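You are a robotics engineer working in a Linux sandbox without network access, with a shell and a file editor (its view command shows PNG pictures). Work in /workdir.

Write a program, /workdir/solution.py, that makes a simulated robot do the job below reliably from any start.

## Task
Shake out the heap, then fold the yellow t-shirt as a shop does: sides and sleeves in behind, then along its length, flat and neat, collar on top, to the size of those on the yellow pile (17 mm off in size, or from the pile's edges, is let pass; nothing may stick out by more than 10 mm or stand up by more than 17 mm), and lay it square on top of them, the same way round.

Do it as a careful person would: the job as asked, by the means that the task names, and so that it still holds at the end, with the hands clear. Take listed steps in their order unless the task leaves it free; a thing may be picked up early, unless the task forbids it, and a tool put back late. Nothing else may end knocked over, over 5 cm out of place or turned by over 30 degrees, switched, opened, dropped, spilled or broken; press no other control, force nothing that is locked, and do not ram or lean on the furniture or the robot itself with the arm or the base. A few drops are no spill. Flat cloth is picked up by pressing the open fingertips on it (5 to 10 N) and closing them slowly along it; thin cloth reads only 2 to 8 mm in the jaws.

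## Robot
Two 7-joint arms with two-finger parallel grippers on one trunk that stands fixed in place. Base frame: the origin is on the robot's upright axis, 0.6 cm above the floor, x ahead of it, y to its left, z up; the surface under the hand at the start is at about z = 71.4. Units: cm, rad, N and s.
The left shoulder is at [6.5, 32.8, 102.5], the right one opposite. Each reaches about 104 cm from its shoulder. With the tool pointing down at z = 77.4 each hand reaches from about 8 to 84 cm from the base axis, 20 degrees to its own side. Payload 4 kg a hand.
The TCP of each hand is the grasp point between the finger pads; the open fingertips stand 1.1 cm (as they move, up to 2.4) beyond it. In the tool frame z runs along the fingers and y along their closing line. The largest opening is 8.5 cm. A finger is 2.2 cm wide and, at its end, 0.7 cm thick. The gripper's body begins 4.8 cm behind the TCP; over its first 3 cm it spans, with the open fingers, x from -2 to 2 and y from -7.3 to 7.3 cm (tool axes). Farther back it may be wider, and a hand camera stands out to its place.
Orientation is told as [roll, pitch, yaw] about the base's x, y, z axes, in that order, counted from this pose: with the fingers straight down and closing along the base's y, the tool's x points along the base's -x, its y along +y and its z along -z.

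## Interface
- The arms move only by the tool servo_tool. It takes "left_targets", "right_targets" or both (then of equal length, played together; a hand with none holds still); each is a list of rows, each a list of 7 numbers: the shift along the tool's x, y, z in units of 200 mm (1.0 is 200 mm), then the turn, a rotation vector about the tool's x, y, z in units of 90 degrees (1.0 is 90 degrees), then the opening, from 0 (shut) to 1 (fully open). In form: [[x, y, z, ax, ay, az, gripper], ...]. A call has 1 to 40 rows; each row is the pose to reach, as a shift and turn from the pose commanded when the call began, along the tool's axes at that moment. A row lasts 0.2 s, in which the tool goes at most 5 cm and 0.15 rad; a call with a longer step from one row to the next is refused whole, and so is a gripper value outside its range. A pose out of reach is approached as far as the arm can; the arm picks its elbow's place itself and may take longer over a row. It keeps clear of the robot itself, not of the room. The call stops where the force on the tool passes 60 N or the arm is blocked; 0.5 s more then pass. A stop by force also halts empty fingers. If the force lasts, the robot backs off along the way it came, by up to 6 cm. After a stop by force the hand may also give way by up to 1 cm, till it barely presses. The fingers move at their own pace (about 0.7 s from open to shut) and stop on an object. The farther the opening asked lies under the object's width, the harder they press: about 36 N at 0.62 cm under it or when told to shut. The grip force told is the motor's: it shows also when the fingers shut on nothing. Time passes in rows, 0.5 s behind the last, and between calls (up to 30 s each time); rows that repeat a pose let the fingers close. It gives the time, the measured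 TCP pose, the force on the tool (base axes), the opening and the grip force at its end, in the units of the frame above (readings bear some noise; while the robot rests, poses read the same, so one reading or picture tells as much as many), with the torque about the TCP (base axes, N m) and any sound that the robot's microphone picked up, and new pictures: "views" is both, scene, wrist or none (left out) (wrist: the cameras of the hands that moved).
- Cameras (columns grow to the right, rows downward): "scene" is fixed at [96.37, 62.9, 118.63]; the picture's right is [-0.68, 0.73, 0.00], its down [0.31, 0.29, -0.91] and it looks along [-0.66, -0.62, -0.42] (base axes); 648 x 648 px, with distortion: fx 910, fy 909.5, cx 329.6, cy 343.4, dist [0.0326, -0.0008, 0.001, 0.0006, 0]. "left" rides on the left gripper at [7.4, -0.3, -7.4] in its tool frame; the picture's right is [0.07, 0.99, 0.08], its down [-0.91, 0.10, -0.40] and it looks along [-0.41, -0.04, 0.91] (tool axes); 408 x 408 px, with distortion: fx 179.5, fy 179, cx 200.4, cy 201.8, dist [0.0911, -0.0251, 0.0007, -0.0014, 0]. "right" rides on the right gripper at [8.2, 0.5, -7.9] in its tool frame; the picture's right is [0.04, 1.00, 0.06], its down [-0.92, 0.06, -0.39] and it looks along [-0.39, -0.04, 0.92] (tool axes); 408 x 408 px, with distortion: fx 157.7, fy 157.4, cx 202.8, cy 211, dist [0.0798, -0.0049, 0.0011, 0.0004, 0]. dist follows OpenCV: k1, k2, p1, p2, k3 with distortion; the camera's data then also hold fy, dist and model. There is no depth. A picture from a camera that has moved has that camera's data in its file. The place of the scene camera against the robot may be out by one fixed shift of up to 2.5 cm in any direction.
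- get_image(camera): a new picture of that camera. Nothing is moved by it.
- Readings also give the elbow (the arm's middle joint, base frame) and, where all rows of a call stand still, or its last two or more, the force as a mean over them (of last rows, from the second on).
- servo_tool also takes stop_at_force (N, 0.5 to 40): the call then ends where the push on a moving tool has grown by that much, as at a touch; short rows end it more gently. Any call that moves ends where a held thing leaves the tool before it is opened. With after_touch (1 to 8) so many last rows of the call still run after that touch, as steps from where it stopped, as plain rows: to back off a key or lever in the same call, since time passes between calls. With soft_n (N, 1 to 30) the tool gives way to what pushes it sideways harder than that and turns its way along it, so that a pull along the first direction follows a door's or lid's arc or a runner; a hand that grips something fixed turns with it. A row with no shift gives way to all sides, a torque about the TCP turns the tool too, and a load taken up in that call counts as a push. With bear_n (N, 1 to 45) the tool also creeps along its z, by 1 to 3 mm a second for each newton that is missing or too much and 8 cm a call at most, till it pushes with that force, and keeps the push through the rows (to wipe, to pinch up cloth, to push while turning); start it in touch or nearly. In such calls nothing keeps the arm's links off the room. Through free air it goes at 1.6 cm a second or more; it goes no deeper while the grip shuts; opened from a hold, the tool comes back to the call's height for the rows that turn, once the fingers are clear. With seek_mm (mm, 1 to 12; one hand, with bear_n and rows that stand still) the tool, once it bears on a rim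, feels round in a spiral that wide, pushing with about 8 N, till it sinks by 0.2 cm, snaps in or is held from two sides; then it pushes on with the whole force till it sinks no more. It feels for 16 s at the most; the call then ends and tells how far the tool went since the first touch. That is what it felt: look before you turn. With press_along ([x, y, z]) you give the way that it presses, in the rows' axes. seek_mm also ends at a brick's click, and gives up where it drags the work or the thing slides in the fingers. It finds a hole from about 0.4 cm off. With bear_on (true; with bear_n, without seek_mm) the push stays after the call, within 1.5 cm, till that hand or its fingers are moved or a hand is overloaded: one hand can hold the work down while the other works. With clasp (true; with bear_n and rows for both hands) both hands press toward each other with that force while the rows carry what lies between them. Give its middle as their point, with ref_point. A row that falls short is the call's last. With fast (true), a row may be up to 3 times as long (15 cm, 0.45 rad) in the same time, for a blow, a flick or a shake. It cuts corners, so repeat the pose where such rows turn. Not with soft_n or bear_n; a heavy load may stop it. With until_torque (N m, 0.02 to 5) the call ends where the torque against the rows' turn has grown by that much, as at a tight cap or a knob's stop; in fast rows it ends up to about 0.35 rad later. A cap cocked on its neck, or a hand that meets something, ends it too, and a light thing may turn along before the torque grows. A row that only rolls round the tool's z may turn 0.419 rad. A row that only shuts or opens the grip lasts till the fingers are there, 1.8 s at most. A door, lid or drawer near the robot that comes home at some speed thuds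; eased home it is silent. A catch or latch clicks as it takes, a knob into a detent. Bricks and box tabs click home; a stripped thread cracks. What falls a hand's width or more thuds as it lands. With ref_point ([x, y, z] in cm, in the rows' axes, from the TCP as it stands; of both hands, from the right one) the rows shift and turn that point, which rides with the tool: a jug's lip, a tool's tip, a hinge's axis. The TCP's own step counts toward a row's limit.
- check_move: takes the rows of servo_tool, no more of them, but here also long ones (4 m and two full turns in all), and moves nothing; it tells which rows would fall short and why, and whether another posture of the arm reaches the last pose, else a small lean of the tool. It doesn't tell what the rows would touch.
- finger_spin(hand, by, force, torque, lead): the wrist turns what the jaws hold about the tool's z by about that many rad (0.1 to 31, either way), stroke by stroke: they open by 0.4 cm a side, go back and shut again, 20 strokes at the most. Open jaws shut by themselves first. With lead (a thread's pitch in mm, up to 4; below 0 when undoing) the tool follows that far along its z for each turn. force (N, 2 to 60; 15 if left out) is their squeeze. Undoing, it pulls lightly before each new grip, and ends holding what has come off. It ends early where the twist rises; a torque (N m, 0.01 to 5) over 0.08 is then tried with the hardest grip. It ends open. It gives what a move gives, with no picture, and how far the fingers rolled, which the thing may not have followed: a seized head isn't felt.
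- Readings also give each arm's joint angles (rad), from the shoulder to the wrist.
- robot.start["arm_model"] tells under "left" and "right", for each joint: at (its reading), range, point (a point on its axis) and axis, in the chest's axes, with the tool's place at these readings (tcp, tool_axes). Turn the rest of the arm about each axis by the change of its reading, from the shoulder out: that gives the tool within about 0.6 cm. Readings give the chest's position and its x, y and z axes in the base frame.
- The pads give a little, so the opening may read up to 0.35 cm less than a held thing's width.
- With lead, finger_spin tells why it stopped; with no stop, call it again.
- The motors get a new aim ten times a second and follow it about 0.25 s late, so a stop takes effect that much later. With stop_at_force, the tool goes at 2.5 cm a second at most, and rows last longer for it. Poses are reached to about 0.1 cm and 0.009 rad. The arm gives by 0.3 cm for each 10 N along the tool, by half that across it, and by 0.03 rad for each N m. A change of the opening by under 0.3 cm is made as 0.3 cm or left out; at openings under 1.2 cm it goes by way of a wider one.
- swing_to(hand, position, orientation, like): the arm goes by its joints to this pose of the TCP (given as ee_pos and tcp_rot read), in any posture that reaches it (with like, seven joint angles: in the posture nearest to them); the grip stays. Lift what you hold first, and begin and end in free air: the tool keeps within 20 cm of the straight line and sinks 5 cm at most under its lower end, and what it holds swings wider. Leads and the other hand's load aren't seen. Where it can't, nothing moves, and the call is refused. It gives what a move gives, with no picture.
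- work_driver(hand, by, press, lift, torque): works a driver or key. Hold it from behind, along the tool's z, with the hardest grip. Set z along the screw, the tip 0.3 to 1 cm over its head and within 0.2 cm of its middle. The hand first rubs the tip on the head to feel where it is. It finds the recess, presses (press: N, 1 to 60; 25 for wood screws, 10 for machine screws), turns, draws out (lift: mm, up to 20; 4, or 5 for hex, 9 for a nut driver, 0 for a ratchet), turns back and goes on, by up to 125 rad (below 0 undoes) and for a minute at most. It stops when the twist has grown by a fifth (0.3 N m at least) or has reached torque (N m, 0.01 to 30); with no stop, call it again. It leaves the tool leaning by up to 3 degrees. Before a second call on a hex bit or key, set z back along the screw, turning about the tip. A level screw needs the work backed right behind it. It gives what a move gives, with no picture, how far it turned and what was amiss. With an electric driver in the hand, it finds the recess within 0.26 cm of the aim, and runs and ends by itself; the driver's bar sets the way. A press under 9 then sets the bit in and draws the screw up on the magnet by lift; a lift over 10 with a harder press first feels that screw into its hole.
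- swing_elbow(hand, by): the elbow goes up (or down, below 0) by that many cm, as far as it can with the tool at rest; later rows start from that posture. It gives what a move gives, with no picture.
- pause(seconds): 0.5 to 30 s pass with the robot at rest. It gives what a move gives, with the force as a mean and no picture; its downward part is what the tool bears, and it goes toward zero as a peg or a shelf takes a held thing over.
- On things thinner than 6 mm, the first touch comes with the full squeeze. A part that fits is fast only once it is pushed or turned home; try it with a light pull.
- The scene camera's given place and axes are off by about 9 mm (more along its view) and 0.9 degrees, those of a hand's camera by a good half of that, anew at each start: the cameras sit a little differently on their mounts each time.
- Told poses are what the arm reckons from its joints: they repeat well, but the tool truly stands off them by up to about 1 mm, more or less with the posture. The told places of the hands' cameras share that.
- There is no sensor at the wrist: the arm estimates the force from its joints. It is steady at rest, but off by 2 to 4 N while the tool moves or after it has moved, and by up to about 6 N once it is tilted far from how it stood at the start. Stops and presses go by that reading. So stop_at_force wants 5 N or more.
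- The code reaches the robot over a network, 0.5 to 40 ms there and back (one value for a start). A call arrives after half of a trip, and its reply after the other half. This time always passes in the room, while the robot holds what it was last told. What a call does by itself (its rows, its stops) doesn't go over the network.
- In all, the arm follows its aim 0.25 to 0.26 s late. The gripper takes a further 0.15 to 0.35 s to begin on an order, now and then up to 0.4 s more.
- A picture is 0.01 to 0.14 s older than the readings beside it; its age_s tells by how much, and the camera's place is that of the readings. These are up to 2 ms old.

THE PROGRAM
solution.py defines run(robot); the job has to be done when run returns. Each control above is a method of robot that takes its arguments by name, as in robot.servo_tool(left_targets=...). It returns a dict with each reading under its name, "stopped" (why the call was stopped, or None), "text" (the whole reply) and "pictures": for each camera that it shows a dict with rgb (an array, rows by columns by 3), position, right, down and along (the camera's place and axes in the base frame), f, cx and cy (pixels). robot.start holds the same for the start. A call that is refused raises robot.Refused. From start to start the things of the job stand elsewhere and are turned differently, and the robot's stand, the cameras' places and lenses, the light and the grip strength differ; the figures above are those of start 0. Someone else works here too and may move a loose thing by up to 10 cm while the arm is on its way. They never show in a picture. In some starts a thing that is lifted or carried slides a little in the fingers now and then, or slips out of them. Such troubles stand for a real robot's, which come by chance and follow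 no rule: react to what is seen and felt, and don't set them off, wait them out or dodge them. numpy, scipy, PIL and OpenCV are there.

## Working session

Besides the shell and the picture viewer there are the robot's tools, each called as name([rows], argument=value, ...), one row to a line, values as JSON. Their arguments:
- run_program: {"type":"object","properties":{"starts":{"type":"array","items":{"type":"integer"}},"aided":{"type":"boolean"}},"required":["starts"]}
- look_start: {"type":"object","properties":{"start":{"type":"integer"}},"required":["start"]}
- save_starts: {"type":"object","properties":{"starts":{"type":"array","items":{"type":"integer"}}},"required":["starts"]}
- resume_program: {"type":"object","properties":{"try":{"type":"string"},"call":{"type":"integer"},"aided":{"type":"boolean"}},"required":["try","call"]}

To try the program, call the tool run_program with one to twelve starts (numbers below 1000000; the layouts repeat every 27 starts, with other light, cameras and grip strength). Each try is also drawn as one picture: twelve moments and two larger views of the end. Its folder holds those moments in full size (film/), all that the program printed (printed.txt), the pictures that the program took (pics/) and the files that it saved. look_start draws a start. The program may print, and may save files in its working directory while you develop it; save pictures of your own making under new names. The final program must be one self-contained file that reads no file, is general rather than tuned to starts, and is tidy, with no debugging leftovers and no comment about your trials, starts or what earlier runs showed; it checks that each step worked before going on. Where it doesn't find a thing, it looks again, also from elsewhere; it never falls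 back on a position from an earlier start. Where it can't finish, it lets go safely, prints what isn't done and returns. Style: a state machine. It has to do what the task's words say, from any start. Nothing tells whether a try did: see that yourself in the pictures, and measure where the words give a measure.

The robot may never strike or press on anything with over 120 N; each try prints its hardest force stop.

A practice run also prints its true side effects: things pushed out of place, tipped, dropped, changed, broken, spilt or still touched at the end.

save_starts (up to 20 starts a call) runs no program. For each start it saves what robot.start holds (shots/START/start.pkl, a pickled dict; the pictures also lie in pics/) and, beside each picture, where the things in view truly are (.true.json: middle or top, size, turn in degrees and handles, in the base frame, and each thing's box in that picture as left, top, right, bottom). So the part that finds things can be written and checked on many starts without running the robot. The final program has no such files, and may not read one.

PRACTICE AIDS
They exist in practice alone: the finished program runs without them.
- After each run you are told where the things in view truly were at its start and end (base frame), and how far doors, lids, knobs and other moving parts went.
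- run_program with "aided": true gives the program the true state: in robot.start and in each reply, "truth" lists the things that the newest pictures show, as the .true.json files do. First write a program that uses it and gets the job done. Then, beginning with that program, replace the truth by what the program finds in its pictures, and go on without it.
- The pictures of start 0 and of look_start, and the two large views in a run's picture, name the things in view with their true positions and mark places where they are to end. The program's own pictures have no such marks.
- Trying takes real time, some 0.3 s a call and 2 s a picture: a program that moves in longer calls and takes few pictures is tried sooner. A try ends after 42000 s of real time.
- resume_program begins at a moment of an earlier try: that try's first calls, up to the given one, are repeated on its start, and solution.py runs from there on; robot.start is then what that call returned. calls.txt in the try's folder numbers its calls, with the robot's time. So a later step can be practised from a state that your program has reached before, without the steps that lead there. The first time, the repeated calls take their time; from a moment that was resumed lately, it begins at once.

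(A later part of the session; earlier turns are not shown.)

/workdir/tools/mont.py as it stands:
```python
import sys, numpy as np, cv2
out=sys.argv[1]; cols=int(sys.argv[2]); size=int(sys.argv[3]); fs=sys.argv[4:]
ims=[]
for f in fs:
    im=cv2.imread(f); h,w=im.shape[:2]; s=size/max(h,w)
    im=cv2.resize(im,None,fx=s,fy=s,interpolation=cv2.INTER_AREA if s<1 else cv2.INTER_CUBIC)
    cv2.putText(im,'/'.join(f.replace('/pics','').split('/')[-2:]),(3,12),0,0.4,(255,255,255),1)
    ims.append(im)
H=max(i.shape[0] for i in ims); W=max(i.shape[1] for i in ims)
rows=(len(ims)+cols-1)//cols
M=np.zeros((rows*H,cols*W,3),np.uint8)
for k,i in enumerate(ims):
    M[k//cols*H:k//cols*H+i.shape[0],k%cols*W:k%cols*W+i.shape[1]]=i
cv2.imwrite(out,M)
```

View /workdir/view/a.png

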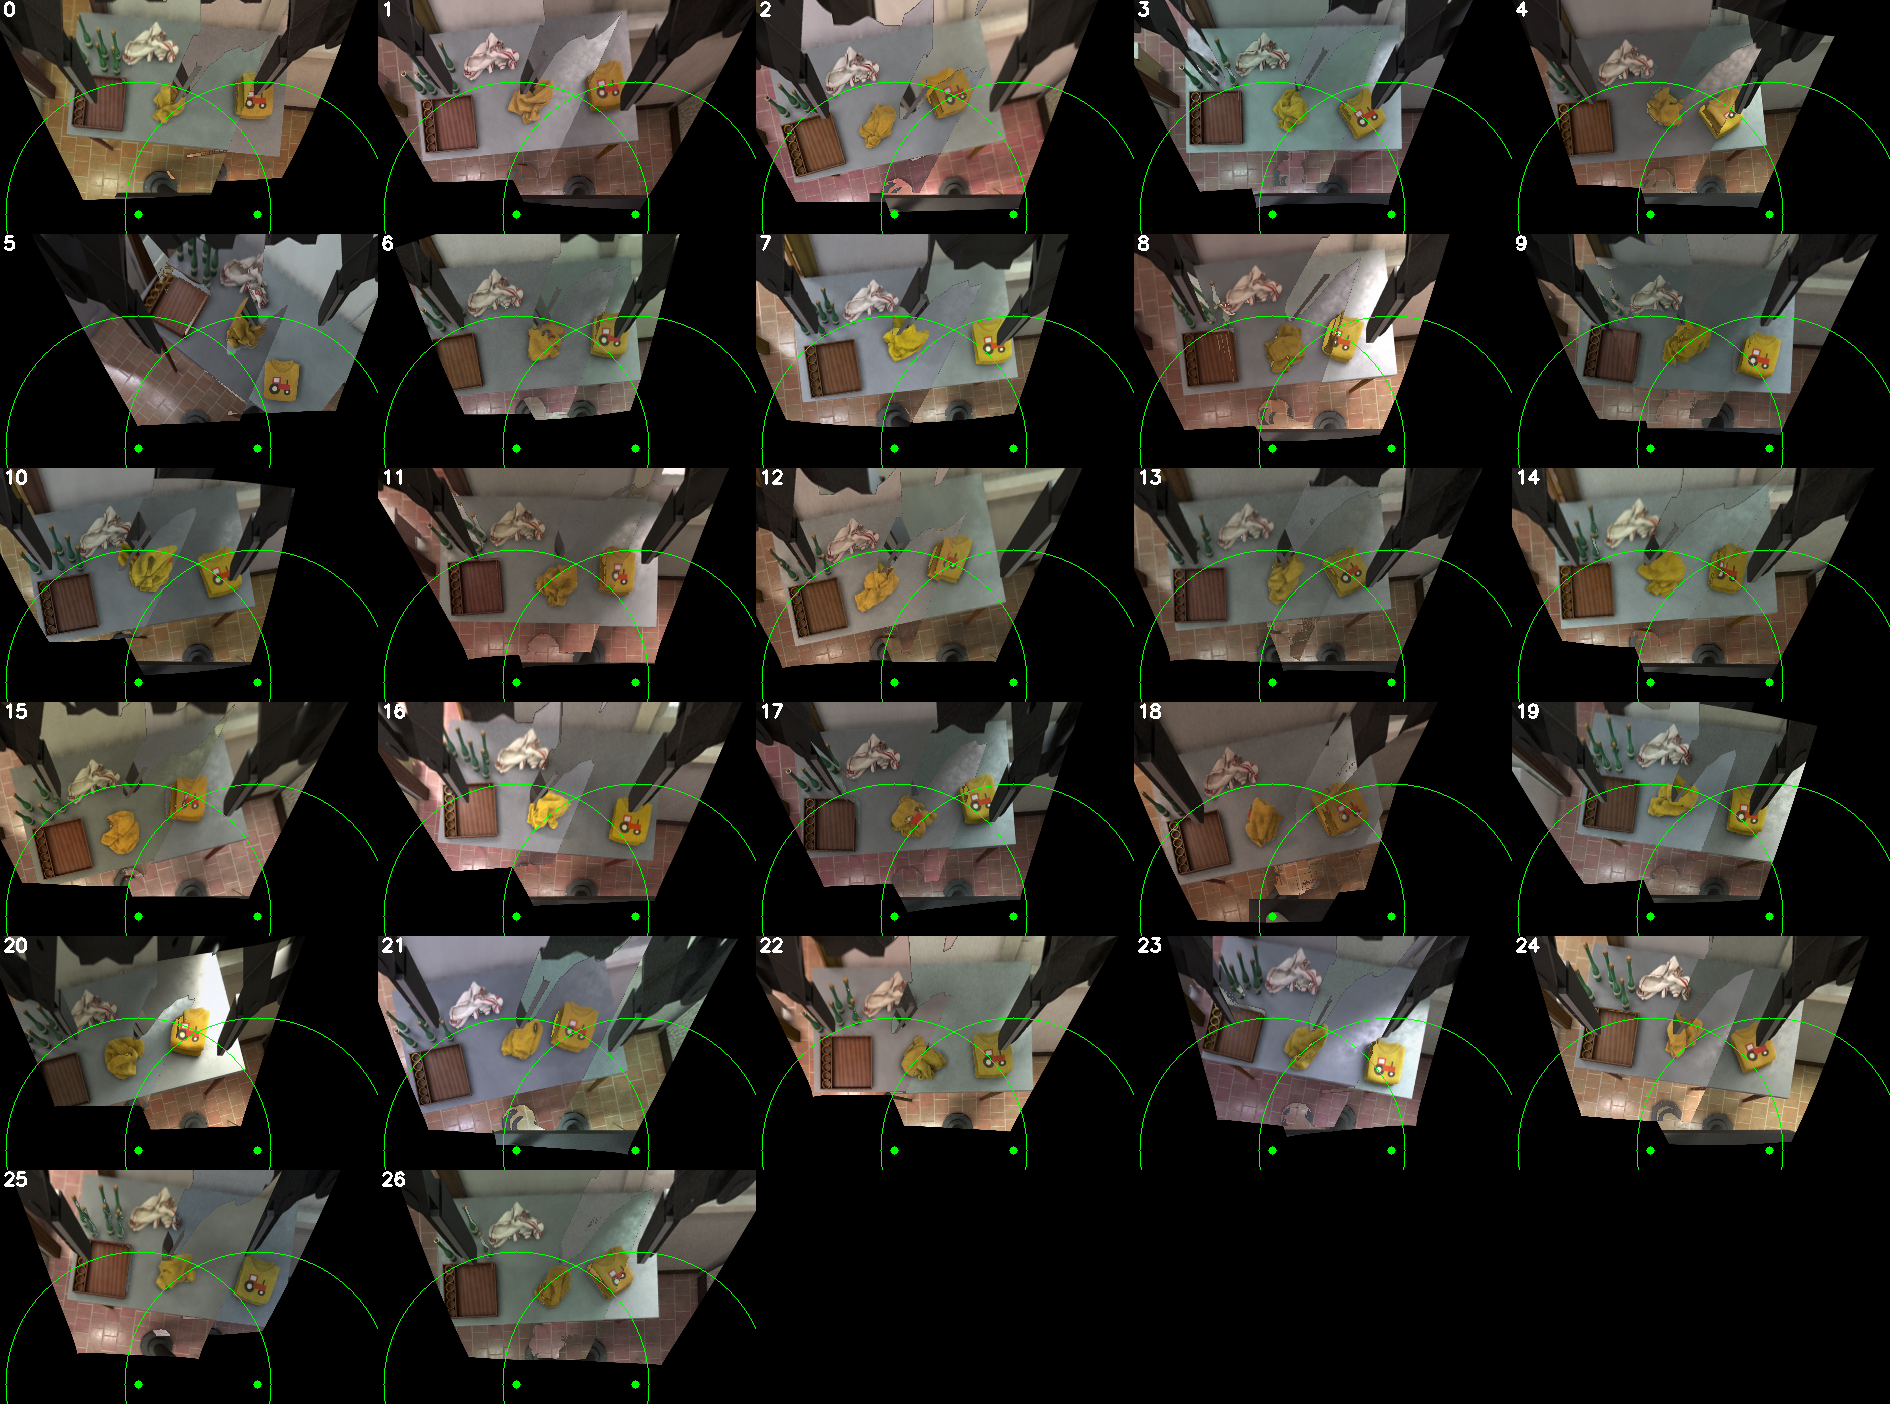

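```bash
cd /workdir && mkdir -p exp && cat > exp/base.py <<'E'
import time, pickle, json
import numpy as np, cv2
from scipy.spatial.transform import Rotation as Rot
R0=np.diag([-1.,1,-1])
def rpy(r): return Rot.from_euler('xyz',r).as_matrix()@R0
def to_rpy(R): return Rot.from_matrix(R@R0).as_euler('xyz')
def down(yaw=0,tilt=0,az=0):
    """fingers lean toward azimuth az by tilt"""
    ax=np.array([np.sin(az),-np.cos(az),0])
    return Rot.from_rotvec(ax*tilt).as_matrix()@rpy([0,0,yaw])
class B:
    def __init__(s,robot):
        s.r=robot; s.last=robot.start; s.n=0; s.t0=time.time()
        s.g={h:(1.0 if s.last[h+'_opening']>8 else 0.0 if s.last[h+'_grasp_force']>5 else s.last[h+'_opening']/8.5) for h in('left','right')}
    def pos(s,h): return np.array(s.last[h+'_ee_pos'],float)
    def rot(s,h): return rpy(s.last[h+'_tcp_rot'])
    def note(s,o,tag=''):
        if 'left_ee_pos' in o: s.last=o
        print(f"[{tag}] t={o.get('time')} real={time.time()-s.t0:.1f} stop={o.get('stopped')}",*[(h[0],o.get(h+'_ee_pos'),o.get(h+'_contact_force'),o.get(h+'_opening'),o.get(h+'_grasp_force')) for h in('left','right')],flush=True)
        return o
    def rows(s,h,poses):
        p0,R=s.pos(h),s.rot(h)
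        return [[*map(float,R.T@(p-p0)/20),*map(float,Rot.from_matrix(R.T@Q).as_rotvec()/(np.pi/2)),float(g)] for p,Q,g in poses]
    def play(s,tr,tag='',**kw):
        n=len(next(iter(tr.values())))
        for i in range(0,n,40):
            o=s.r.servo_tool(**{h+'_targets':s.rows(h,t[i:i+40]) for h,t in tr.items()},**kw)
            s.note(o,tag)
            if o['stopped']: break
        for h,t in tr.items(): s.g[h]=t[-1][2]
        return o
    def go(s,step=4.5,tag='go',kw={},**goal):
        n=1;G={}
        for h,g in goal.items():
            p,Q,o=(list(g)+[None]*3)[:3]
            p=s.pos(h) if p is None else np.array(p,float); Q=s.rot(h) if Q is None else Q; o=s.g[h] if o is None else o
            w=Rot.from_matrix(Q@s.rot(h).T).as_rotvec()
            n=max(n,int(np.ceil(np.linalg.norm(p-s.pos(h))/step)),int(np.ceil(np.linalg.norm(w)/.14))); G[h]=(p,w,o)
        return s.play({h:[(s.pos(h)+(p-s.pos(h))*k/n,Rot.from_rotvec(w*k/n).as_matrix()@s.rot(h),o) for k in range(1,n+1)] for h,(p,w,o) in G.items()},tag,**kw)
    def grip(s,n=1,kw={},**goal):
        return s.play({h:[(s.pos(h),s.rot(h),s.g[h]+(o-s.g[h])*k/n) for k in range(1,n+1)] for h,o in goal.items()},'grip',**kw)
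    def pic(s,c):
        o=s.r.get_image(camera=c); s.n+=1
        pickle.dump(dict(o,state={k:v for k,v in s.last.items() if k!='pictures'}),open(f'p{s.n:03d}_{c}.pkl','wb'))
        print('pic',s.n,c,f'real={time.time()-s.t0:.1f}',[t for t in o.get('truth',[]) if t['name']=='yellow t-shirt'])
        return o
E
cat > exp/e1.py <<'E'
def run(robot):
    b=B(robot)
    print(robot.start.get('truth'))
    b.go(left=([60,22,112],down(0,.3,np.pi)),right=([66,-29,100],down(0,.3,np.pi)))
    o=b.pic('left'); print(o.keys(),o['text']); b.pic('right')
    b.go(left=([50,35,78],down(0),0))
    o=b.go(left=([50,35,69],),step=.4,kw=dict(stop_at_force=6)); print(o['text'])
    b.note(robot.pause(seconds=.5))
    b.go(left=([50,35,90],None,.7))
    b.go(left=([64,19,90],))
    b.pic('left')
    b.go(left=([64,19,78],))
    o=b.go(left=([64,19,70],),step=.5,kw=dict(stop_at_force=6)); print(o['text'])
    b.pic('left');b.pic('scene')
    b.grip(left=0,n=6)
    b.go(left=([58,19,128],),right=([50,-20,105],down(np.pi/2,1.0,np.pi/2)))
    b.pic('left');b.pic('scene');b.pic('right')
    print(b.last['text'])
E
cat exp/base.py exp/e1.py > solution.py
```

```text
(no output)
```

run_program(starts=[0], aided=true)

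```text
start 0: the program ran to its end; ended at 23 s after 18 calls; force stops 0; side effects: child tee is still touched; picture: runs/003_start0/film.png
truly, at the start (base frame, cm): yellow t-shirt middle [66.7, 17.1, 74.7], its own corners (two of the hem, then the upper outer ends) [[68.9, 20.1, 71.5], [69.6, 15.3, 71.6], [66.9, 10.8, 71.5], [59.6, 23.9, 71.5]], the middle of its top edge [66.5, 12.3, 74.8], 19% lying open; folded yellow t-shirt middle [71.9, -29.6, 74.5], turned -91.0 degrees; folded yellow t-shirt middle [72.0, -29.0, 72.4], turned -94.0 degrees
truly, at the end (base frame, cm): yellow t-shirt middle [61.7, 18.8, 110.4], its own corners (two of the hem, then the upper outer ends) [[61.9, 22.5, 98.3], [60.7, 19.9, 102.8], [63.9, 15.2, 102.8], [54.3, 23.9, 106.2]], the middle of its top edge [62.6, 13.5, 109.0], 15% lying open; folded yellow t-shirt middle [71.9, -29.6, 74.5], turned -91.0 degrees; folded yellow t-shirt middle [72.0, -29.0, 72.4], turned -94.0 degrees
72.4]], 'top_z': 79.7, 'own_corners': [[68.9, 20.1, 71.5], [69.7, 15.2, 71.5], [66.9, 10.4, 71.5], [59.5, 24.0, 71.5]], 'lies_open': 0.19, 'neck': [66.5, 12.6, 74.1]}]
[grip] t=19.3 real=101.9 stop=None ('l', [64.1, 18.98, 75.45], [0.3, -1.2, 9.4], 1.3, 32.6) ('r', [63.84, -26.03, 100.2], [-0.1, 0.8, 0.7], 8.53, 0.0)
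[go] t=22.9 real=151.9 stop=None ('l', [59.53, 18.76, 115.59], [-0.1, -0.3, -2.2], 1.19, 28.5) ('r', [53.15, -21.33, 103.88], [-0.9, 1.1, 0.5], 8.53, 0.0)
pic 6 left real=153.1 [{'name': 'yellow t-shirt', 'centre': [61.7, 18.8, 110.3], 'corners': [[70.2, 14.7, 113.5], [72.5, 20.6, 101.3], [54.4, 24.9, 106.7], [50.9, 19.2, 111.1]], 'top_z': 120.1, 'own_corners': [[62.1, 22.3, 98.3], [60.8, 20.0, 102.8], [63.7, 15.2, 102.7], [53.8, 23.6, 106.1]], 'lies_open': 0.15, 'neck': [62.6, 13.2, 109.0]}]
pic 7 scene real=154.5 [{'name': 'yellow t-shirt', 'centre': [61.7, 18.8, 110.4], 'corners': [[70.2, 14.9, 113.5], [72.4, 20.6, 101.3], [54.5, 24.9, 106.8], [50.9, 19.2, 111.1]], 'top_z': 120.1, 'own_corners': [[62.1, 22.3, 98.4], [60.8, 19.9, 102.8], [63.7, 15.1, 102.8], [54.0, 23.7, 106.1]], 'lies_open': 0.15, 'neck': [62.6, 13.4, 109.0]}]
pic 8 right real=156.0 [{'name': 'yellow t-shirt', 'centre': [61.7, 18.8, 110.4], 'corners': [[70.2, 14.8, 113.5], [72.3, 20.7, 101.3], [54.7, 25.1, 106.9], [50.9, 19.4, 111.0]], 'top_z': 120.1, 'own_corners': [[62.0, 22.4, 98.3], [60.7, 19.9, 102.8], [63.9, 15.2, 102.8], [54.2, 23.9, 106.2]], 'lies_open': 0.15, 'neck': [62.6, 13.5, 109.0]}]
time: 22.9
left_ee_pos: [59.53, 18.76, 115.59]
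left_tcp_rot: [-0.002, -0.002, -0.002]
left_contact_force: [-0.1, -0.3, -2.2]
left_torque: [-0.09, -0.04, -0.12]
left_opening: 1.19
left_grasp_force: 28.5
left_joint angles: [3.061, -0.826, 1.815, 0.588, 0.935, 2.053, 2.569]
left_elbow: [36.51, 34.11, 131.49]
left hand out of reach, approached as far as the arm can: row 11 (row 11: joint 1, 6 at its end (1 is at the shoulder); short by 0.6 cm and 0.0 rad)
right_ee_pos: [53.15, -21.33, 103.88]
right_tcp_rot: [0.248, -0.723, 1.063]
right_contact_force: [-0.9, 1.1, 0.5]
right_torque: [-0.03, 0.03, -0.18]
right_opening: 8.53
right_grasp_force: 0.0
right_joint angles: [-0.4, 1.712, -2.787, 1.621, 1.464, 2.053, 3.061]
right_elbow: [43.7, -50.89, 96.81]
left joints allow a turn about the tool's z of: [0.349, -5.585]
right joints allow a turn about the tool's z of: [6.283, 0.0]
chest position: [0.02, -0.01, 102.49]
chest axes: [[1.0, 0.0001, -0.0001], [-0.0001, 1.0, 0.0], [0.0001, 0.0, 1.0]]
```

```bash
cd /workdir; ls -R runs/003_start0 | head -70; cut -c1-400 runs/003_start0/printed.txt; cut -c1-200 runs/003_start0/calls.txt
```

```text
runs/003_start0:
calls.txt
film
film.png
p001_left.pkl
p002_right.pkl
p003_left.pkl
p004_left.pkl
p005_scene.pkl
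p006_left.pkl
p007_scene.pkl
p008_right.pkl
pics
printed.txt
solution.py

runs/003_start0/film:
00_0s.png
01_8s.png
02_8s.png
03_13s.png
04_13s.png
05_15s.png
06_15s.png
07_23s.png
08_23s.png
09_23s.png
10_23s.png
11_23s.png

runs/003_start0/pics:
000_left.json
000_left.png
000_right.json
000_right.png
000_scene.json
000_scene.png
002_left.json
002_left.png
003_right.json
003_right.png
010_left.json
010_left.png
014_left.json
014_left.png
015_scene.json
015_scene.png
019_left.json
019_left.png
020_scene.json
020_scene.png
021_right.json
021_right.png
[{'name': 'yellow t-shirt', 'centre': [66.7, 17.1, 74.7], 'corners': [[66.5, 8.0, 72.4], [77.8, 14.8, 72.5], [59.9, 25.9, 72.0], [56.1, 18.7, 72.8]], 'top_z': 83.7, 'own_corners': [[68.9, 20.1, 71.5], [69.6, 15.3, 71.6], [66.9, 10.8, 71.5], [59.6, 23.9, 71.5]], 'lies_open': 0.19, 'neck': [66.5, 12.3, 74.8]}, {'name': 'folded yellow t-shirt', 'centre': [71.9, -29.6, 74.5], 'size': [18.9, 22.9, 2.1]
[go] t=2.5 real=1.7 stop=None ('l', [56.42, 24.52, 111.29], [-1.1, 1.0, -1.7], 8.53, 0.0) ('r', [63.88, -26.07, 100.12], [0.4, 2.0, 0.5], 8.53, 0.1)
pic 1 left real=2.2 [{'name': 'yellow t-shirt', 'centre': [66.7, 17.1, 74.7], 'corners': [[66.5, 8.0, 72.4], [77.8, 14.8, 72.5], [59.9, 25.9, 72.0], [56.1, 18.7, 72.8]], 'top_z': 83.7, 'own_corners': [[68.9, 20.1, 71.5], [69.6, 15.3, 71.6], [66.9, 10.8, 71.5], [59.6, 23.9, 71.5]], 'lies_open': 0.19, 'neck': [66.5, 12.3, 74.8]}]
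dict_keys(['stopped', 'text', 'taken', 'truth', 'pictures']) taken
pic 2 right real=2.6 [{'name': 'yellow t-shirt', 'centre': [66.7, 17.1, 74.7], 'corners': [[66.5, 8.0, 72.4], [77.8, 14.8, 72.5], [59.9, 25.9, 72.0], [56.1, 18.7, 72.8]], 'top_z': 83.7, 'own_corners': [[68.9, 20.1, 71.5], [69.6, 15.3, 71.6], [66.9, 10.8, 71.5], [59.6, 23.9, 71.5]], 'lies_open': 0.19, 'neck': [66.5, 12.3, 74.8]}]
[go] t=4.8 real=4.1 stop=None ('l', [49.96, 34.99, 78.0], [-0.6, 0.5, -0.6], 0.0, 27.9) ('r', [63.86, -26.06, 100.19], [-0.3, 2.1, 0.8], 8.53, 0.0)
[go] t=7.8 real=6.2 stop=stopped in row 12 (left hand): the force on the tool changed by as much as was asked; the commanded pose now lies on the row's line, as far along as the tool got ('l', [50.04, 35.01, 73.8], [1.6, 0.6, 0.6], 0.0, 27.9) ('r', [63.87, -26.06, 100.19], [0.2, 1.7, 0.9], 8.53, 0.0)
time: 7.8
left_ee_pos: [50.04, 35.01, 73.8]
left_tcp_rot: [0.0, -0.002, -0.002]
left_contact_force: [1.6, 0.6, 0.6]
left_torque: [-0.2, 0.25, 0.25]
left_opening: 0.0
left_grasp_force: 27.9
left_joint angles: [2.56, -0.932, 2.389, 1.904, 0.976, 0.723, 2.381]
left_elbow: [34.89, 49.98, 127.89]
right_ee_pos: [63.87, -26.06, 100.19]
right_tcp_rot: [-0.002, 0.248, 0.0]
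right_contact_force: [0.2, 1.7, 0.9]
right_torque: [-0.16, -0.17, 0.11]
right_opening: 8.53
right_grasp_force: 0.0
right_joint angles: [0.003, 1.002, -0.494, 0.471, 0.358, 1.957, 2.904]
right_elbow: [41.31, -33.5, 125.41]
left joints allow a turn about the tool's z of: [0.873, -6.109]
chest position: [0.01, -0.01, 102.49]
chest axes: [[1.0, 0.0, 0.0], [0.0, 1.0, 0.0], [0.0, 0.0, 1.0]]
stopped in row 12 (left hand): the force on the tool changed by as much as was asked; the commanded pose now lies on the row's line, as far along as the tool got
[] t=8.9 real=7.2 stop=None ('l', [50.03, 35.03, 73.81], [1.3, 0.6, 0.2], 0.0, 27.5) ('r', [63.87, -26.05, 100.19], [0.1, 1.6, 0.9], 8.53, 0.0)
[go] t=10.2 real=8.1 stop=None ('l', [49.91, 35.01, 90.02], [0.7, 0.0, 0.7], 5.98, 0.1) ('r', [63.87, -26.05, 100.18], [-0.6, 0.4, 0.6], 8.53, 0.0)
[go] t=11.9 real=9.1 stop=None ('l', [63.97, 18.84, 89.9], [1.5, 2.8, -0.2], 5.98, 0.1) ('r', [63.85, -26.09, 100.19], [-0.3, -0.4, 0.3], 8.53, 0.1)
pic 3 left real=9.5 [{'name': 'yellow t-shirt', 'centre': [66.7, 17.1, 74.7], 'corners': [[66.5, 8.0, 72.4], [77.8, 14.8, 72.5], [59.9, 25.9, 72.0], [56.1, 18.7, 72.8]], 'top_z': 83.7, 'own_corners': [[68.9, 20.1, 71.5], [69.6, 15.3, 71.6], [66.9, 10.8, 71.5], [59.6, 23.9, 71.5]], 'lies_open': 0.19, 'neck': [66.5, 12.3, 74.8]}]
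[go] t=13.1 real=14.9 stop=None ('l', [64.09, 18.98, 78.09], [-1.3, 1.3, 0.3], 5.98, 0.0) ('r', [63.86, -26.03, 100.19], [-0.2, 0.8, 0.4], 8.53, 0.1)
[go] t=15.4 real=41.8 stop=stopped in row 9 (left hand): the force on the tool changed by as much as was asked; the commanded pose now lies on the row's line, as far along as the tool got ('l', [64.07, 19.01, 75.02], [-0.3, 0.6, 3.6], 6.01, 0.9) ('r', [63.85, -26.03, 100.19], [-0.1, 0.9, 0.8], 8.53, 0.0)
time: 15.4
left_ee_pos: [64.07, 19.01, 75.02]
left_tcp_rot: [-0.009, -0.002, 0.002]
left_contact_force: [-0.3, 0.6, 3.6]
left_torque: [-0.5, -0.02, -0.05]
left_opening: 6.01
left_grasp_force: 0.9
left_joint angles: [2.955, -1.143, 2.314, 1.283, 0.857, 1.072, 2.4]
left_elbow: [43.69, 38.49, 120.42]
right_ee_pos: [63.85, -26.03, 100.19]
right_tcp_rot: [-0.002, 0.248, 0.0]
right_contact_force: [-0.1, 0.9, 0.8]
right_torque: [0.03, 0.03, -0.05]
right_opening: 8.53
right_grasp_force: 0.0
right_joint angles: [0.003, 1.002, -0.494, 0.471, 0.358, 1.957, 2.902]
right_elbow: [41.31, -33.5, 125.41]
left joints allow a turn about the tool's z of: [0.698, -5.585]
chest position: [0.0, -0.01, 102.49]
chest axes: [[1.0, 0.0, 0.0001], [0.0, 1.0, 0.0], [-0.0001, 0.0, 1.0]]
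stopped in row 9 (left hand): the force on the tool changed by as much as was asked; the commanded pose now lies on the row's line, as far along as the tool got
pic 4 left real=42.9 [{'name': 'yellow t-shirt', 'centre': [66.6, 17.0, 73.5], 'corners': [[66.2, 8.0, 72.9], [77.8, 14.8, 72.5], [59.8, 25.9, 72.0], [55.9, 18.7, 72.4]], 'top_z': 79.7, 'own_corners': [[68.9, 20.1, 71.5], [69.7, 15.2, 71.5], [66.9, 10.4, 71.5], [59.5, 24.0, 71.5]], 'lies_open': 0.19, 'neck': [66.5, 12.6, 74.1]}]
pic 5 scene real=44.3 [{'name': 'yellow t-shirt', 'centre': [66.6, 17.0, 73.5], 'corners': [[66.2, 8.0, 72.9], [77.8, 14.8, 72.5], [59.8, 25.9, 72.0], [55.9, 18.7, 72.4]], 'top_z': 79.7, 'own_corners': [[68.9, 20.1, 71.5], [69.7, 15.2, 71.5], [66.9, 10.4, 71.5], [59.5, 24.0, 71.5]], 'lies_open': 0.19, 'neck': [66.5, 12.6, 74.1]}]
[grip] t=19.3 real=101.9 stop=None ('l', [64.1, 18.98, 75.45], [0.3, -1.2, 9.4], 1.3, 32.6) ('r', [63.84, -26.03, 100.2], [-0.1, 0.8, 0.7], 8.53, 0.0)
[go] t=22.9 real=151.9 stop=None ('l', [59.53, 18.76, 115.59], [-0.1, -0.3, -2.2], 1.19, 28.5) ('r', [53.15, -21.33, 103.88], [-0.9, 1.1, 0.5], 8.53, 0.0)
pic 6 left real=153.1 [{'name': 'yellow t-shirt', 'centre': [61.7, 18.8, 110.3], 'corners': [[70.2, 14.7, 113.5], [72.5, 20.6, 101.3], [54.4, 24.9, 106.7], [50.9, 19.2, 111.1]], 'top_z': 120.1, 'own_corners': [[62.1, 22.3, 98.3], [60.8, 20.0, 102.8], [63.7, 15.2, 102.7], [53.8, 23.6, 106.1]], 'lies_open': 0.15, 'neck': [62.6, 13.2, 109.0]}]
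pic 7 scene real=154.5 [{'name': 'yellow t-shirt', 'centre': [61.7, 18.8, 110.4], 'corners': [[70.2, 14.9, 113.5], [72.4, 20.6, 101.3], [54.5, 24.9, 106.8], [50.9, 19.2, 111.1]], 'top_z': 120.1, 'own_corners': [[62.1, 22.3, 98.4], [60.8, 19.9, 102.8], [63.7, 15.1, 102.8], [54.0, 23.7, 106.1]], 'lies_open': 0.15, 'neck': [62.6, 13.4, 109.0]}]
pic 8 right real=156.0 [{'name': 'yellow t-shirt', 'centre': [61.7, 18.8, 110.4], 'corners': [[70.2, 14.8, 113.5], [72.3, 20.7, 101.3], [54.7, 25.1, 106.9], [50.9, 19.4, 111.0]], 'top_z': 120.1, 'own_corners': [[62.0, 22.4, 98.3], [60.7, 19.9, 102.8], [63.9, 15.2, 102.8], [54.2, 23.9, 106.2]], 'lies_open': 0.15, 'neck': [62.6, 13.5, 109.0]}]
time: 22.9
left_ee_pos: [59.53, 18.76, 115.59]
left_tcp_rot: [-0.002, -0.002, -0.002]
left_contact_force: [-0.1, -0.3, -2.2]
left_torque: [-0.09, -0.04, -0.12]
left_opening: 1.19
left_grasp_force: 28.5
left_joint angles: [3.061, -0.826, 1.815, 0.588, 0.935, 2.053, 2.569]
left_elbow: [36.51, 34.11, 131.49]
left hand out of reach, approached as far as the arm can: row 11 (row 11: joint 1, 6 at its end (1 is at the shoulder); short by 0.6 cm and 0.0 rad)
right_ee_pos: [53.15, -21.33, 103.88]
right_tcp_rot: [0.248, -0.723, 1.063]
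right_contact_force: [-0.9, 1.1, 0.5]
right_torque: [-0.03, 0.03, -0.18]
right_opening: 8.53
right_grasp_force: 0.0
right_joint angles: [-0.4, 1.712, -2.787, 1.621, 1.464, 2.053, 3.061]
right_elbow: [43.7, -50.89, 96.81]
left joints allow a turn about the tool's z of: [0.349, -5.585]
right joints allow a turn about the tool's z of: [6.283, 0.0]
chest position: [0.02, -0.01, 102.49]
chest axes: [[1.0, 0.0001, -0.0001], [-0.0001, 1.0, 0.0], [0.0001, 0.0, 1.0]]
1 2.5 s servo_tool
2 2.5 s get_image
3 2.6 s get_image
4 4.8 s servo_tool
5 7.8 s servo_tool
6 8.9 s pause
7 10.2 s servo_tool
8 11.9 s servo_tool
9 11.9 s get_image
10 13.1 s servo_tool
11 15.4 s servo_tool
12 15.4 s get_image
13 15.5 s get_image
14 19.3 s servo_tool
15 22.9 s servo_tool
16 22.9 s get_image
17 23.0 s get_image
18 23.1 s get_image
```

View /workdir/runs/003_start0/film.png

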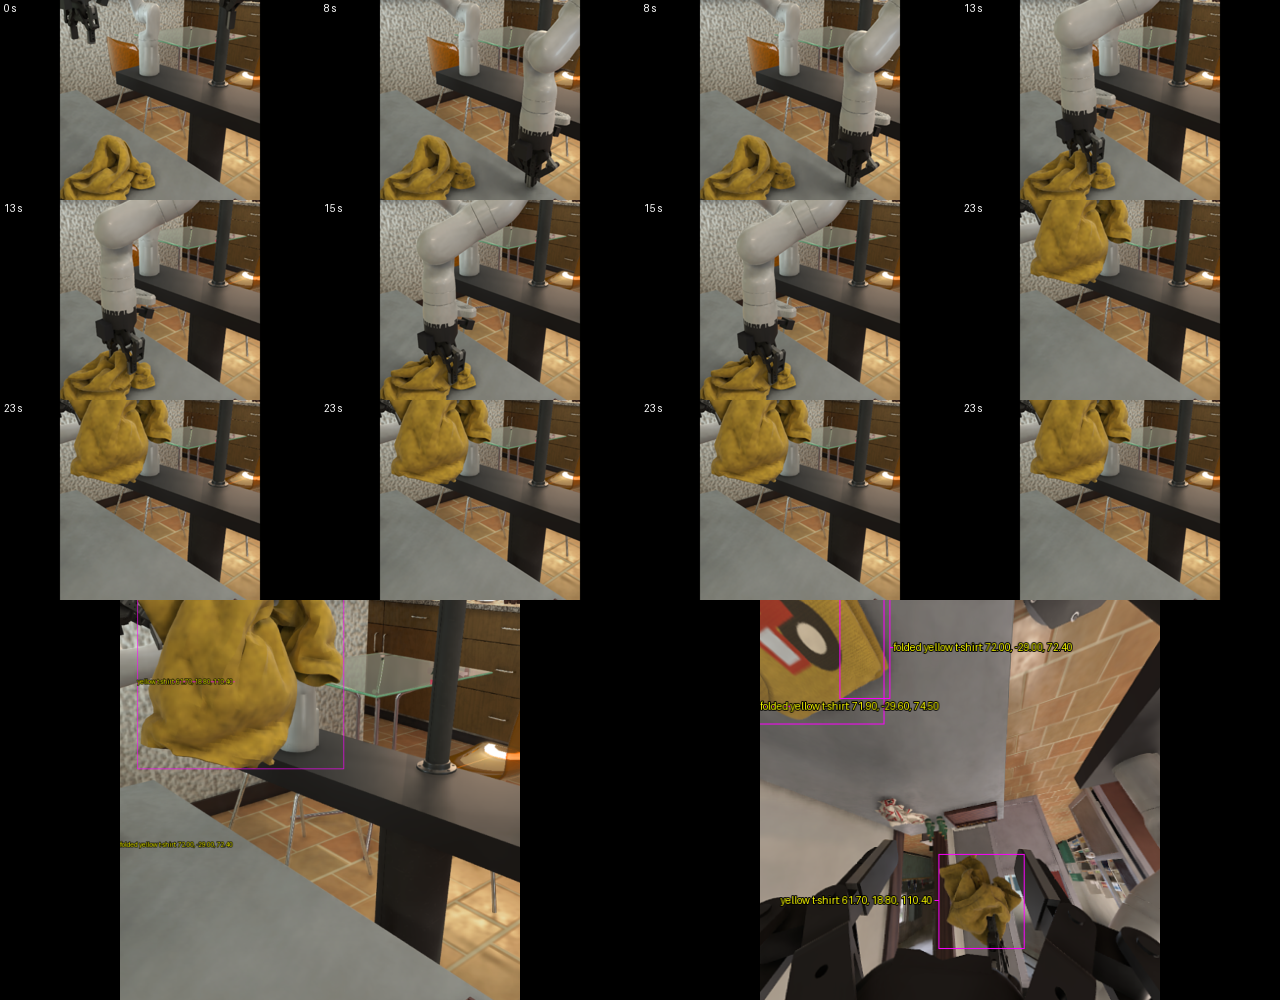

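```bash
cd /workdir && cat > tools/kin0.py <<'E'
import pickle, numpy as np
from scipy.spatial.transform import Rotation as Rot
np.set_printoptions(precision=2,suppress=True)
for s in (0,5):
  d=pickle.load(open(f'shots/{s}/start.pkl','rb'))
  for h in ('left','right'):
    m=d['arm_model'][h]; R=np.eye(3); t=np.zeros(3)
    print(s,h,d['chest position'])
    for i in range(7):
        a=np.array(m['axis'][i]); p=np.array(m['point'][i])
        print(i,R@p+t,R@a)
        Q=Rot.from_rotvec(a*(0-m['at'][i])).as_matrix()
        t=t+R@(p-Q@p); R=R@Q
    print(R@m['tcp']+t, (R@np.array(m['tool_axes']).T).T)
for s in range(27):
  d=pickle.load(open(f'shots/{s}/start.pkl','rb'))
  o=[]
  for h in ('left','right'):
    p=d['pictures'][h]; R=Rot.from_euler('xyz',d[h+'_tcp_rot']).as_matrix()@np.diag([-1,1,-1])
    o+=[np.array(d[h+'_joint angles']), R.T@(p['position']-d[h+'_ee_pos']),R.T@p['along']]
  print(s,*o,d['chest position'][2])
E
python3 tools/kin0.py; python3 tools/mont.py view/a.png 3 620 runs/003_start0/pics/0{02_left,03_right,10_left,14_left,15_scene,19_left}.png
```

```text
0 left [0.01, -0.01, 102.49]
0 [  6.    33.   -12.84] [ 0.  0. -1.]
1 [ 6.   33.53 -0.  ] [0. 1. 0.]
2 [ 6.   34.17 21.04] [ 0. -0.  1.]
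3 [ 6.   33.53 42.08] [ 0.  1. -0.]
4 [ 6.01 32.9  62.93] [0. 0. 1.]
5 [ 6.   32.89 73.52] [ 0.  1. -0.]
6 [ 6.01 32.86 90.27] [0. 0. 1.]
[  6.01  32.86 104.47] [[-1.  0.  0.]
 [-0. -1.  0.]
 [ 0.  0.  1.]]
0 right [0.01, -0.01, 102.49]
0 [  6.   -33.   -12.84] [0. 0. 1.]
1 [  6.   -33.53   0.  ] [-0.  1.  0.]
2 [  6.   -34.17  21.04] [-0.  0. -1.]
3 [  6.   -33.54  42.07] [ 0.  1. -0.]
4 [  6.   -32.9   62.92] [-0. -0. -1.]
5 [  6.   -32.89  73.51] [ 0.  1. -0.]
6 [  6.   -32.87  90.26] [ 0. -0. -1.]
[  5.99 -32.86 104.46] [[-1. -0. -0.]
 [ 0. -1.  0.]
 [-0.  0.  1.]]
5 left [-0.0, 0.0, 102.49]
0 [  6.    33.   -12.84] [ 0.  0. -1.]
1 [ 6.   33.54  0.  ] [-0.  1.  0.]
2 [ 6.   34.17 21.04] [ 0. -0.  1.]
3 [ 6.01 33.54 42.08] [-0.  1.  0.]
4 [ 6.01 32.9  62.92] [ 0. -0.  1.]
5 [ 6.01 32.88 73.52] [-0.  1. -0.]
6 [ 6.02 32.86 90.27] [ 0. -0.  1.]
[  6.02  32.85 104.47] [[-1. -0.  0.]
 [ 0. -1. -0.]
 [ 0. -0.  1.]]
5 right [-0.0, 0.0, 102.49]
0 [  6.   -33.   -12.84] [0. 0. 1.]
1 [  6.   -33.54   0.  ] [-0.  1.  0.]
2 [  6.   -34.18  21.03] [-0. -0. -1.]
3 [  6.   -33.54  42.07] [0. 1. 0.]
4 [  6.   -32.9   62.92] [-0. -0. -1.]
5 [  6.   -32.88  73.51] [ 0.  1. -0.]
6 [  6.   -32.86  90.25] [-0. -0. -1.]
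[  5.99 -32.87 104.46] [[-1.  0.  0.]
 [-0. -1.  0.]
 [ 0.  0.  1.]]
0 [ 1.98 -0.62  1.34  1.65  0.6   1.63  2.5 ] [ 7.39 -0.28 -7.41] [-0.41 -0.04  0.91] [ 0.12  0.59 -0.57  1.25  0.31  1.39  2.48] [ 8.31  0.48 -7.92] [-0.39 -0.04  0.92] 102.49
1 [ 0.26  0.41  0.87  1.53 -0.31  1.35 -2.5 ] [ 8.25 -0.29 -7.98] [-0.46  0.05  0.89] [ 0.71  0.34 -0.08  1.5   0.03  1.3   2.34] [ 8.06  0.04 -7.75] [-0.43 -0.07  0.9 ] 102.46
2 [-0.25  0.04  0.34  1.7  -0.01  1.41 -2.56] [ 7.93  0.45 -8.11] [-0.51  0.04  0.86] [ 0.83  0.36  0.02  1.36 -0.01  1.42  2.34] [ 8.17  0.46 -7.59] [-0.37  0.    0.93] 102.48
3 [ 0.53  0.42  1.    1.49 -0.35  1.42 -2.66] [ 7.76 -0.13 -7.51] [-0.36  0.05  0.93] [ 0.84  0.34  0.05  1.29 -0.02  1.51  2.36] [ 7.85  0.52 -8.  ] [-0.41  0.04  0.91] 102.47
4 [ 0.43  0.28  0.97  1.6  -0.24  1.38 -2.57] [ 7.57  0.19 -7.63] [-0.41 -0.07  0.91] [ 0.79  0.36 -0.01  1.46  0.    1.33  2.34] [ 8.15 -0.53 -7.6 ] [-0.37  0.05  0.93] 102.49
5 [ 0.77  0.34 -0.    1.52  0.    1.28  2.37] [ 7.5   0.37 -7.66] [-0.48  0.06  0.87] [ 0.2   0.53  0.92  1.35 -0.41  1.46 -2.44] [ 8.01 -0.04 -7.16] [-0.39  0.07  0.92] 102.49
6 [ 0.68  0.5   1.29  1.62 -0.49  1.4  -2.48] [ 7.92 -0.36 -7.87] [-0.4  -0.06  0.92] [ 0.39  0.49 -0.35  1.41  0.17  1.27  2.38] [ 8.47  0.34 -7.95] [-0.41  0.07  0.91] 102.47
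7 [ 0.05  0.39  0.89  1.33 -0.3   1.56 -2.34] [ 7.63  0.33 -7.68] [-0.42  0.    0.91] [ 0.48  0.5  -0.24  1.39  0.12  1.27  2.41] [ 7.94  0.59 -7.99] [-0.37  0.04  0.93] 102.47
8 [-0.17  0.35  0.43  1.36 -0.14  1.46 -2.56] [ 8.38  0.4  -7.94] [-0.39 -0.01  0.92] [ 0.92  0.41  0.1   1.28 -0.04  1.45  2.32] [ 8.5   0.22 -7.72] [-0.39  0.07  0.92] 102.49
9 [-0.76  0.57 -1.28  1.42  0.54  1.55  2.65] [ 8.54 -0.49 -7.96] [-0.4  -0.03  0.91] [ 0.42  0.41 -0.26  1.28  0.1   1.47  2.47] [ 8.33 -0.31 -7.78] [-0.38  0.01  0.92] 102.46
10 [-0.32  0.51  0.48  1.41 -0.24  1.27 -2.33] [ 7.67 -0.15 -7.83] [-0.49  0.    0.87] [ 0.8   0.37 -0.    1.46  0.    1.31  2.33] [ 8.3   0.16 -7.72] [-0.35  0.06  0.93] 102.49
11 [-0.74  0.45 -1.25  1.52  0.43  1.48  2.62] [ 8.18 -0.03 -7.52] [-0.44 -0.02  0.9 ] [ 0.19  0.35 -0.49  1.32  0.16  1.5   2.48] [ 8.64  0.06 -8.14] [-0.38  0.06  0.92] 102.47
12 [-0.3   0.42  0.49  1.35 -0.2   1.42 -2.35] [ 8.16 -0.12 -7.71] [-0.41  0.03  0.91] [0.83 0.39 0.   1.36 0.   1.4  2.32] [ 7.64  0.63 -7.55] [-0.47  0.05  0.88] 102.48
13 [-0.13  0.29  0.52  1.4  -0.14  1.49 -2.5 ] [ 8.07  0.35 -7.93] [-0.45 -0.04  0.89] [ 0.82  0.41  0.    1.46 -0.    1.27  2.32] [ 7.97  0.14 -7.71] [-0.39 -0.07  0.92] 102.48
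14 [-0.15  0.52  0.55  1.41 -0.27  1.28 -2.42] [ 7.88  0.22 -7.66] [-0.45 -0.06  0.89] [ 0.91  0.4   0.1   1.3  -0.04  1.44  2.33] [ 7.61 -0.08 -7.64] [-0.4  -0.06  0.91] 102.48
15 [-0.28  0.43  0.48  1.31 -0.2   1.44 -2.4 ] [ 8.55  0.55 -8.  ] [-0.46  0.04  0.89] [ 0.95  0.47  0.07  1.16 -0.04  1.52  2.26] [ 7.97 -0.18 -8.12] [-0.48 -0.03  0.87] 102.48
16 [ 0.17  0.41  0.62  1.5  -0.25  1.3  -2.67] [ 7.74 -0.18 -8.04] [-0.5   0.    0.86] [0.75 0.29 0.   1.4  0.   1.46 2.39] [ 7.87  0.25 -7.46] [-0.46 -0.03  0.89] 102.48
17 [ 0.19  0.27  0.55  1.49 -0.14  1.43 -2.78] [ 8.24 -0.18 -7.97] [-0.43  0.01  0.9 ] [ 0.68  0.32 -0.1   1.53  0.03  1.3   2.36] [ 8.65 -0.13 -8.11] [-0.4   0.05  0.92] 102.49
18 [-0.52 -0.1  -0.03  1.82 -0.    1.42 -2.65] [ 7.43  0.09 -7.48] [-0.43 -0.03  0.9 ] [ 0.88  0.52 -0.04  1.42  0.02  1.2   2.22] [ 8.09 -0.33 -7.79] [-0.42  0.04  0.91] 102.47
19 [ 0.36  0.29  0.69  1.6  -0.19  1.32 -2.79] [ 7.61  0.06 -7.49] [-0.46  0.07  0.88] [ 0.72  0.34 -0.07  1.51  0.02  1.29  2.35] [ 7.86 -0.14 -7.6 ] [-0.39  0.07  0.92] 102.49
20 [-0.01  0.46  0.64  1.52 -0.28  1.25 -2.46] [ 8.12  0.19 -8.06] [-0.48  0.04  0.88] [ 0.8   0.48 -0.11  1.44  0.05  1.23  2.22] [ 8.15 -0.39 -7.73] [-0.41 -0.01  0.91] 102.48
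21 [-0.04  0.29  0.61  1.46 -0.16  1.44 -2.5 ] [ 8.61 -0.59 -8.04] [-0.42 -0.07  0.91] [ 0.86  0.4   0.01  1.26 -0.01  1.47  2.3 ] [ 7.79  0.47 -7.94] [-0.37  0.01  0.93] 102.47
22 [ 0.1   0.58  0.69  1.41 -0.37  1.29 -2.53] [ 7.45 -0.2  -7.57] [-0.49  0.06  0.87] [ 0.73  0.35 -0.07  1.54  0.02  1.26  2.35] [ 8.61  0.1  -7.97] [-0.48 -0.04  0.87] 102.47
23 [-0.83  0.63 -1.51  1.61  0.63  1.5   2.42] [ 8.46  0.17 -8.08] [-0.38 -0.04  0.92] [ 0.41  0.41 -0.28  1.28  0.11  1.46  2.47] [ 8.4   0.4  -7.78] [-0.35  0.03  0.94] 102.47
24 [ 2.12 -0.8   1.47  1.57  0.79  1.64  2.52] [ 7.54 -0.41 -7.59] [-0.36 -0.02  0.93] [ 0.64  0.27 -0.12  1.47  0.03  1.41  2.38] [ 8.18 -0.19 -7.63] [-0.38 -0.04  0.92] 102.46
25 [ 0.53  0.45  0.95  1.48 -0.37  1.4  -2.71] [ 7.76 -0.08 -8.05] [-0.37 -0.06  0.93] [ 0.23  0.61 -0.46  1.15  0.26  1.44  2.49] [ 8.12 -0.53 -8.07] [-0.51  0.06  0.86] 102.49
26 [ 2.25 -0.79  1.29  1.57  0.77  1.77  2.26] [ 8.08 -0.13 -7.67] [-0.41 -0.07  0.91] [ 0.1   0.37 -0.61  1.36  0.21  1.47  2.44] [ 8.33 -0.05 -8.13] [-0.47 -0.04  0.88] 102.48
```

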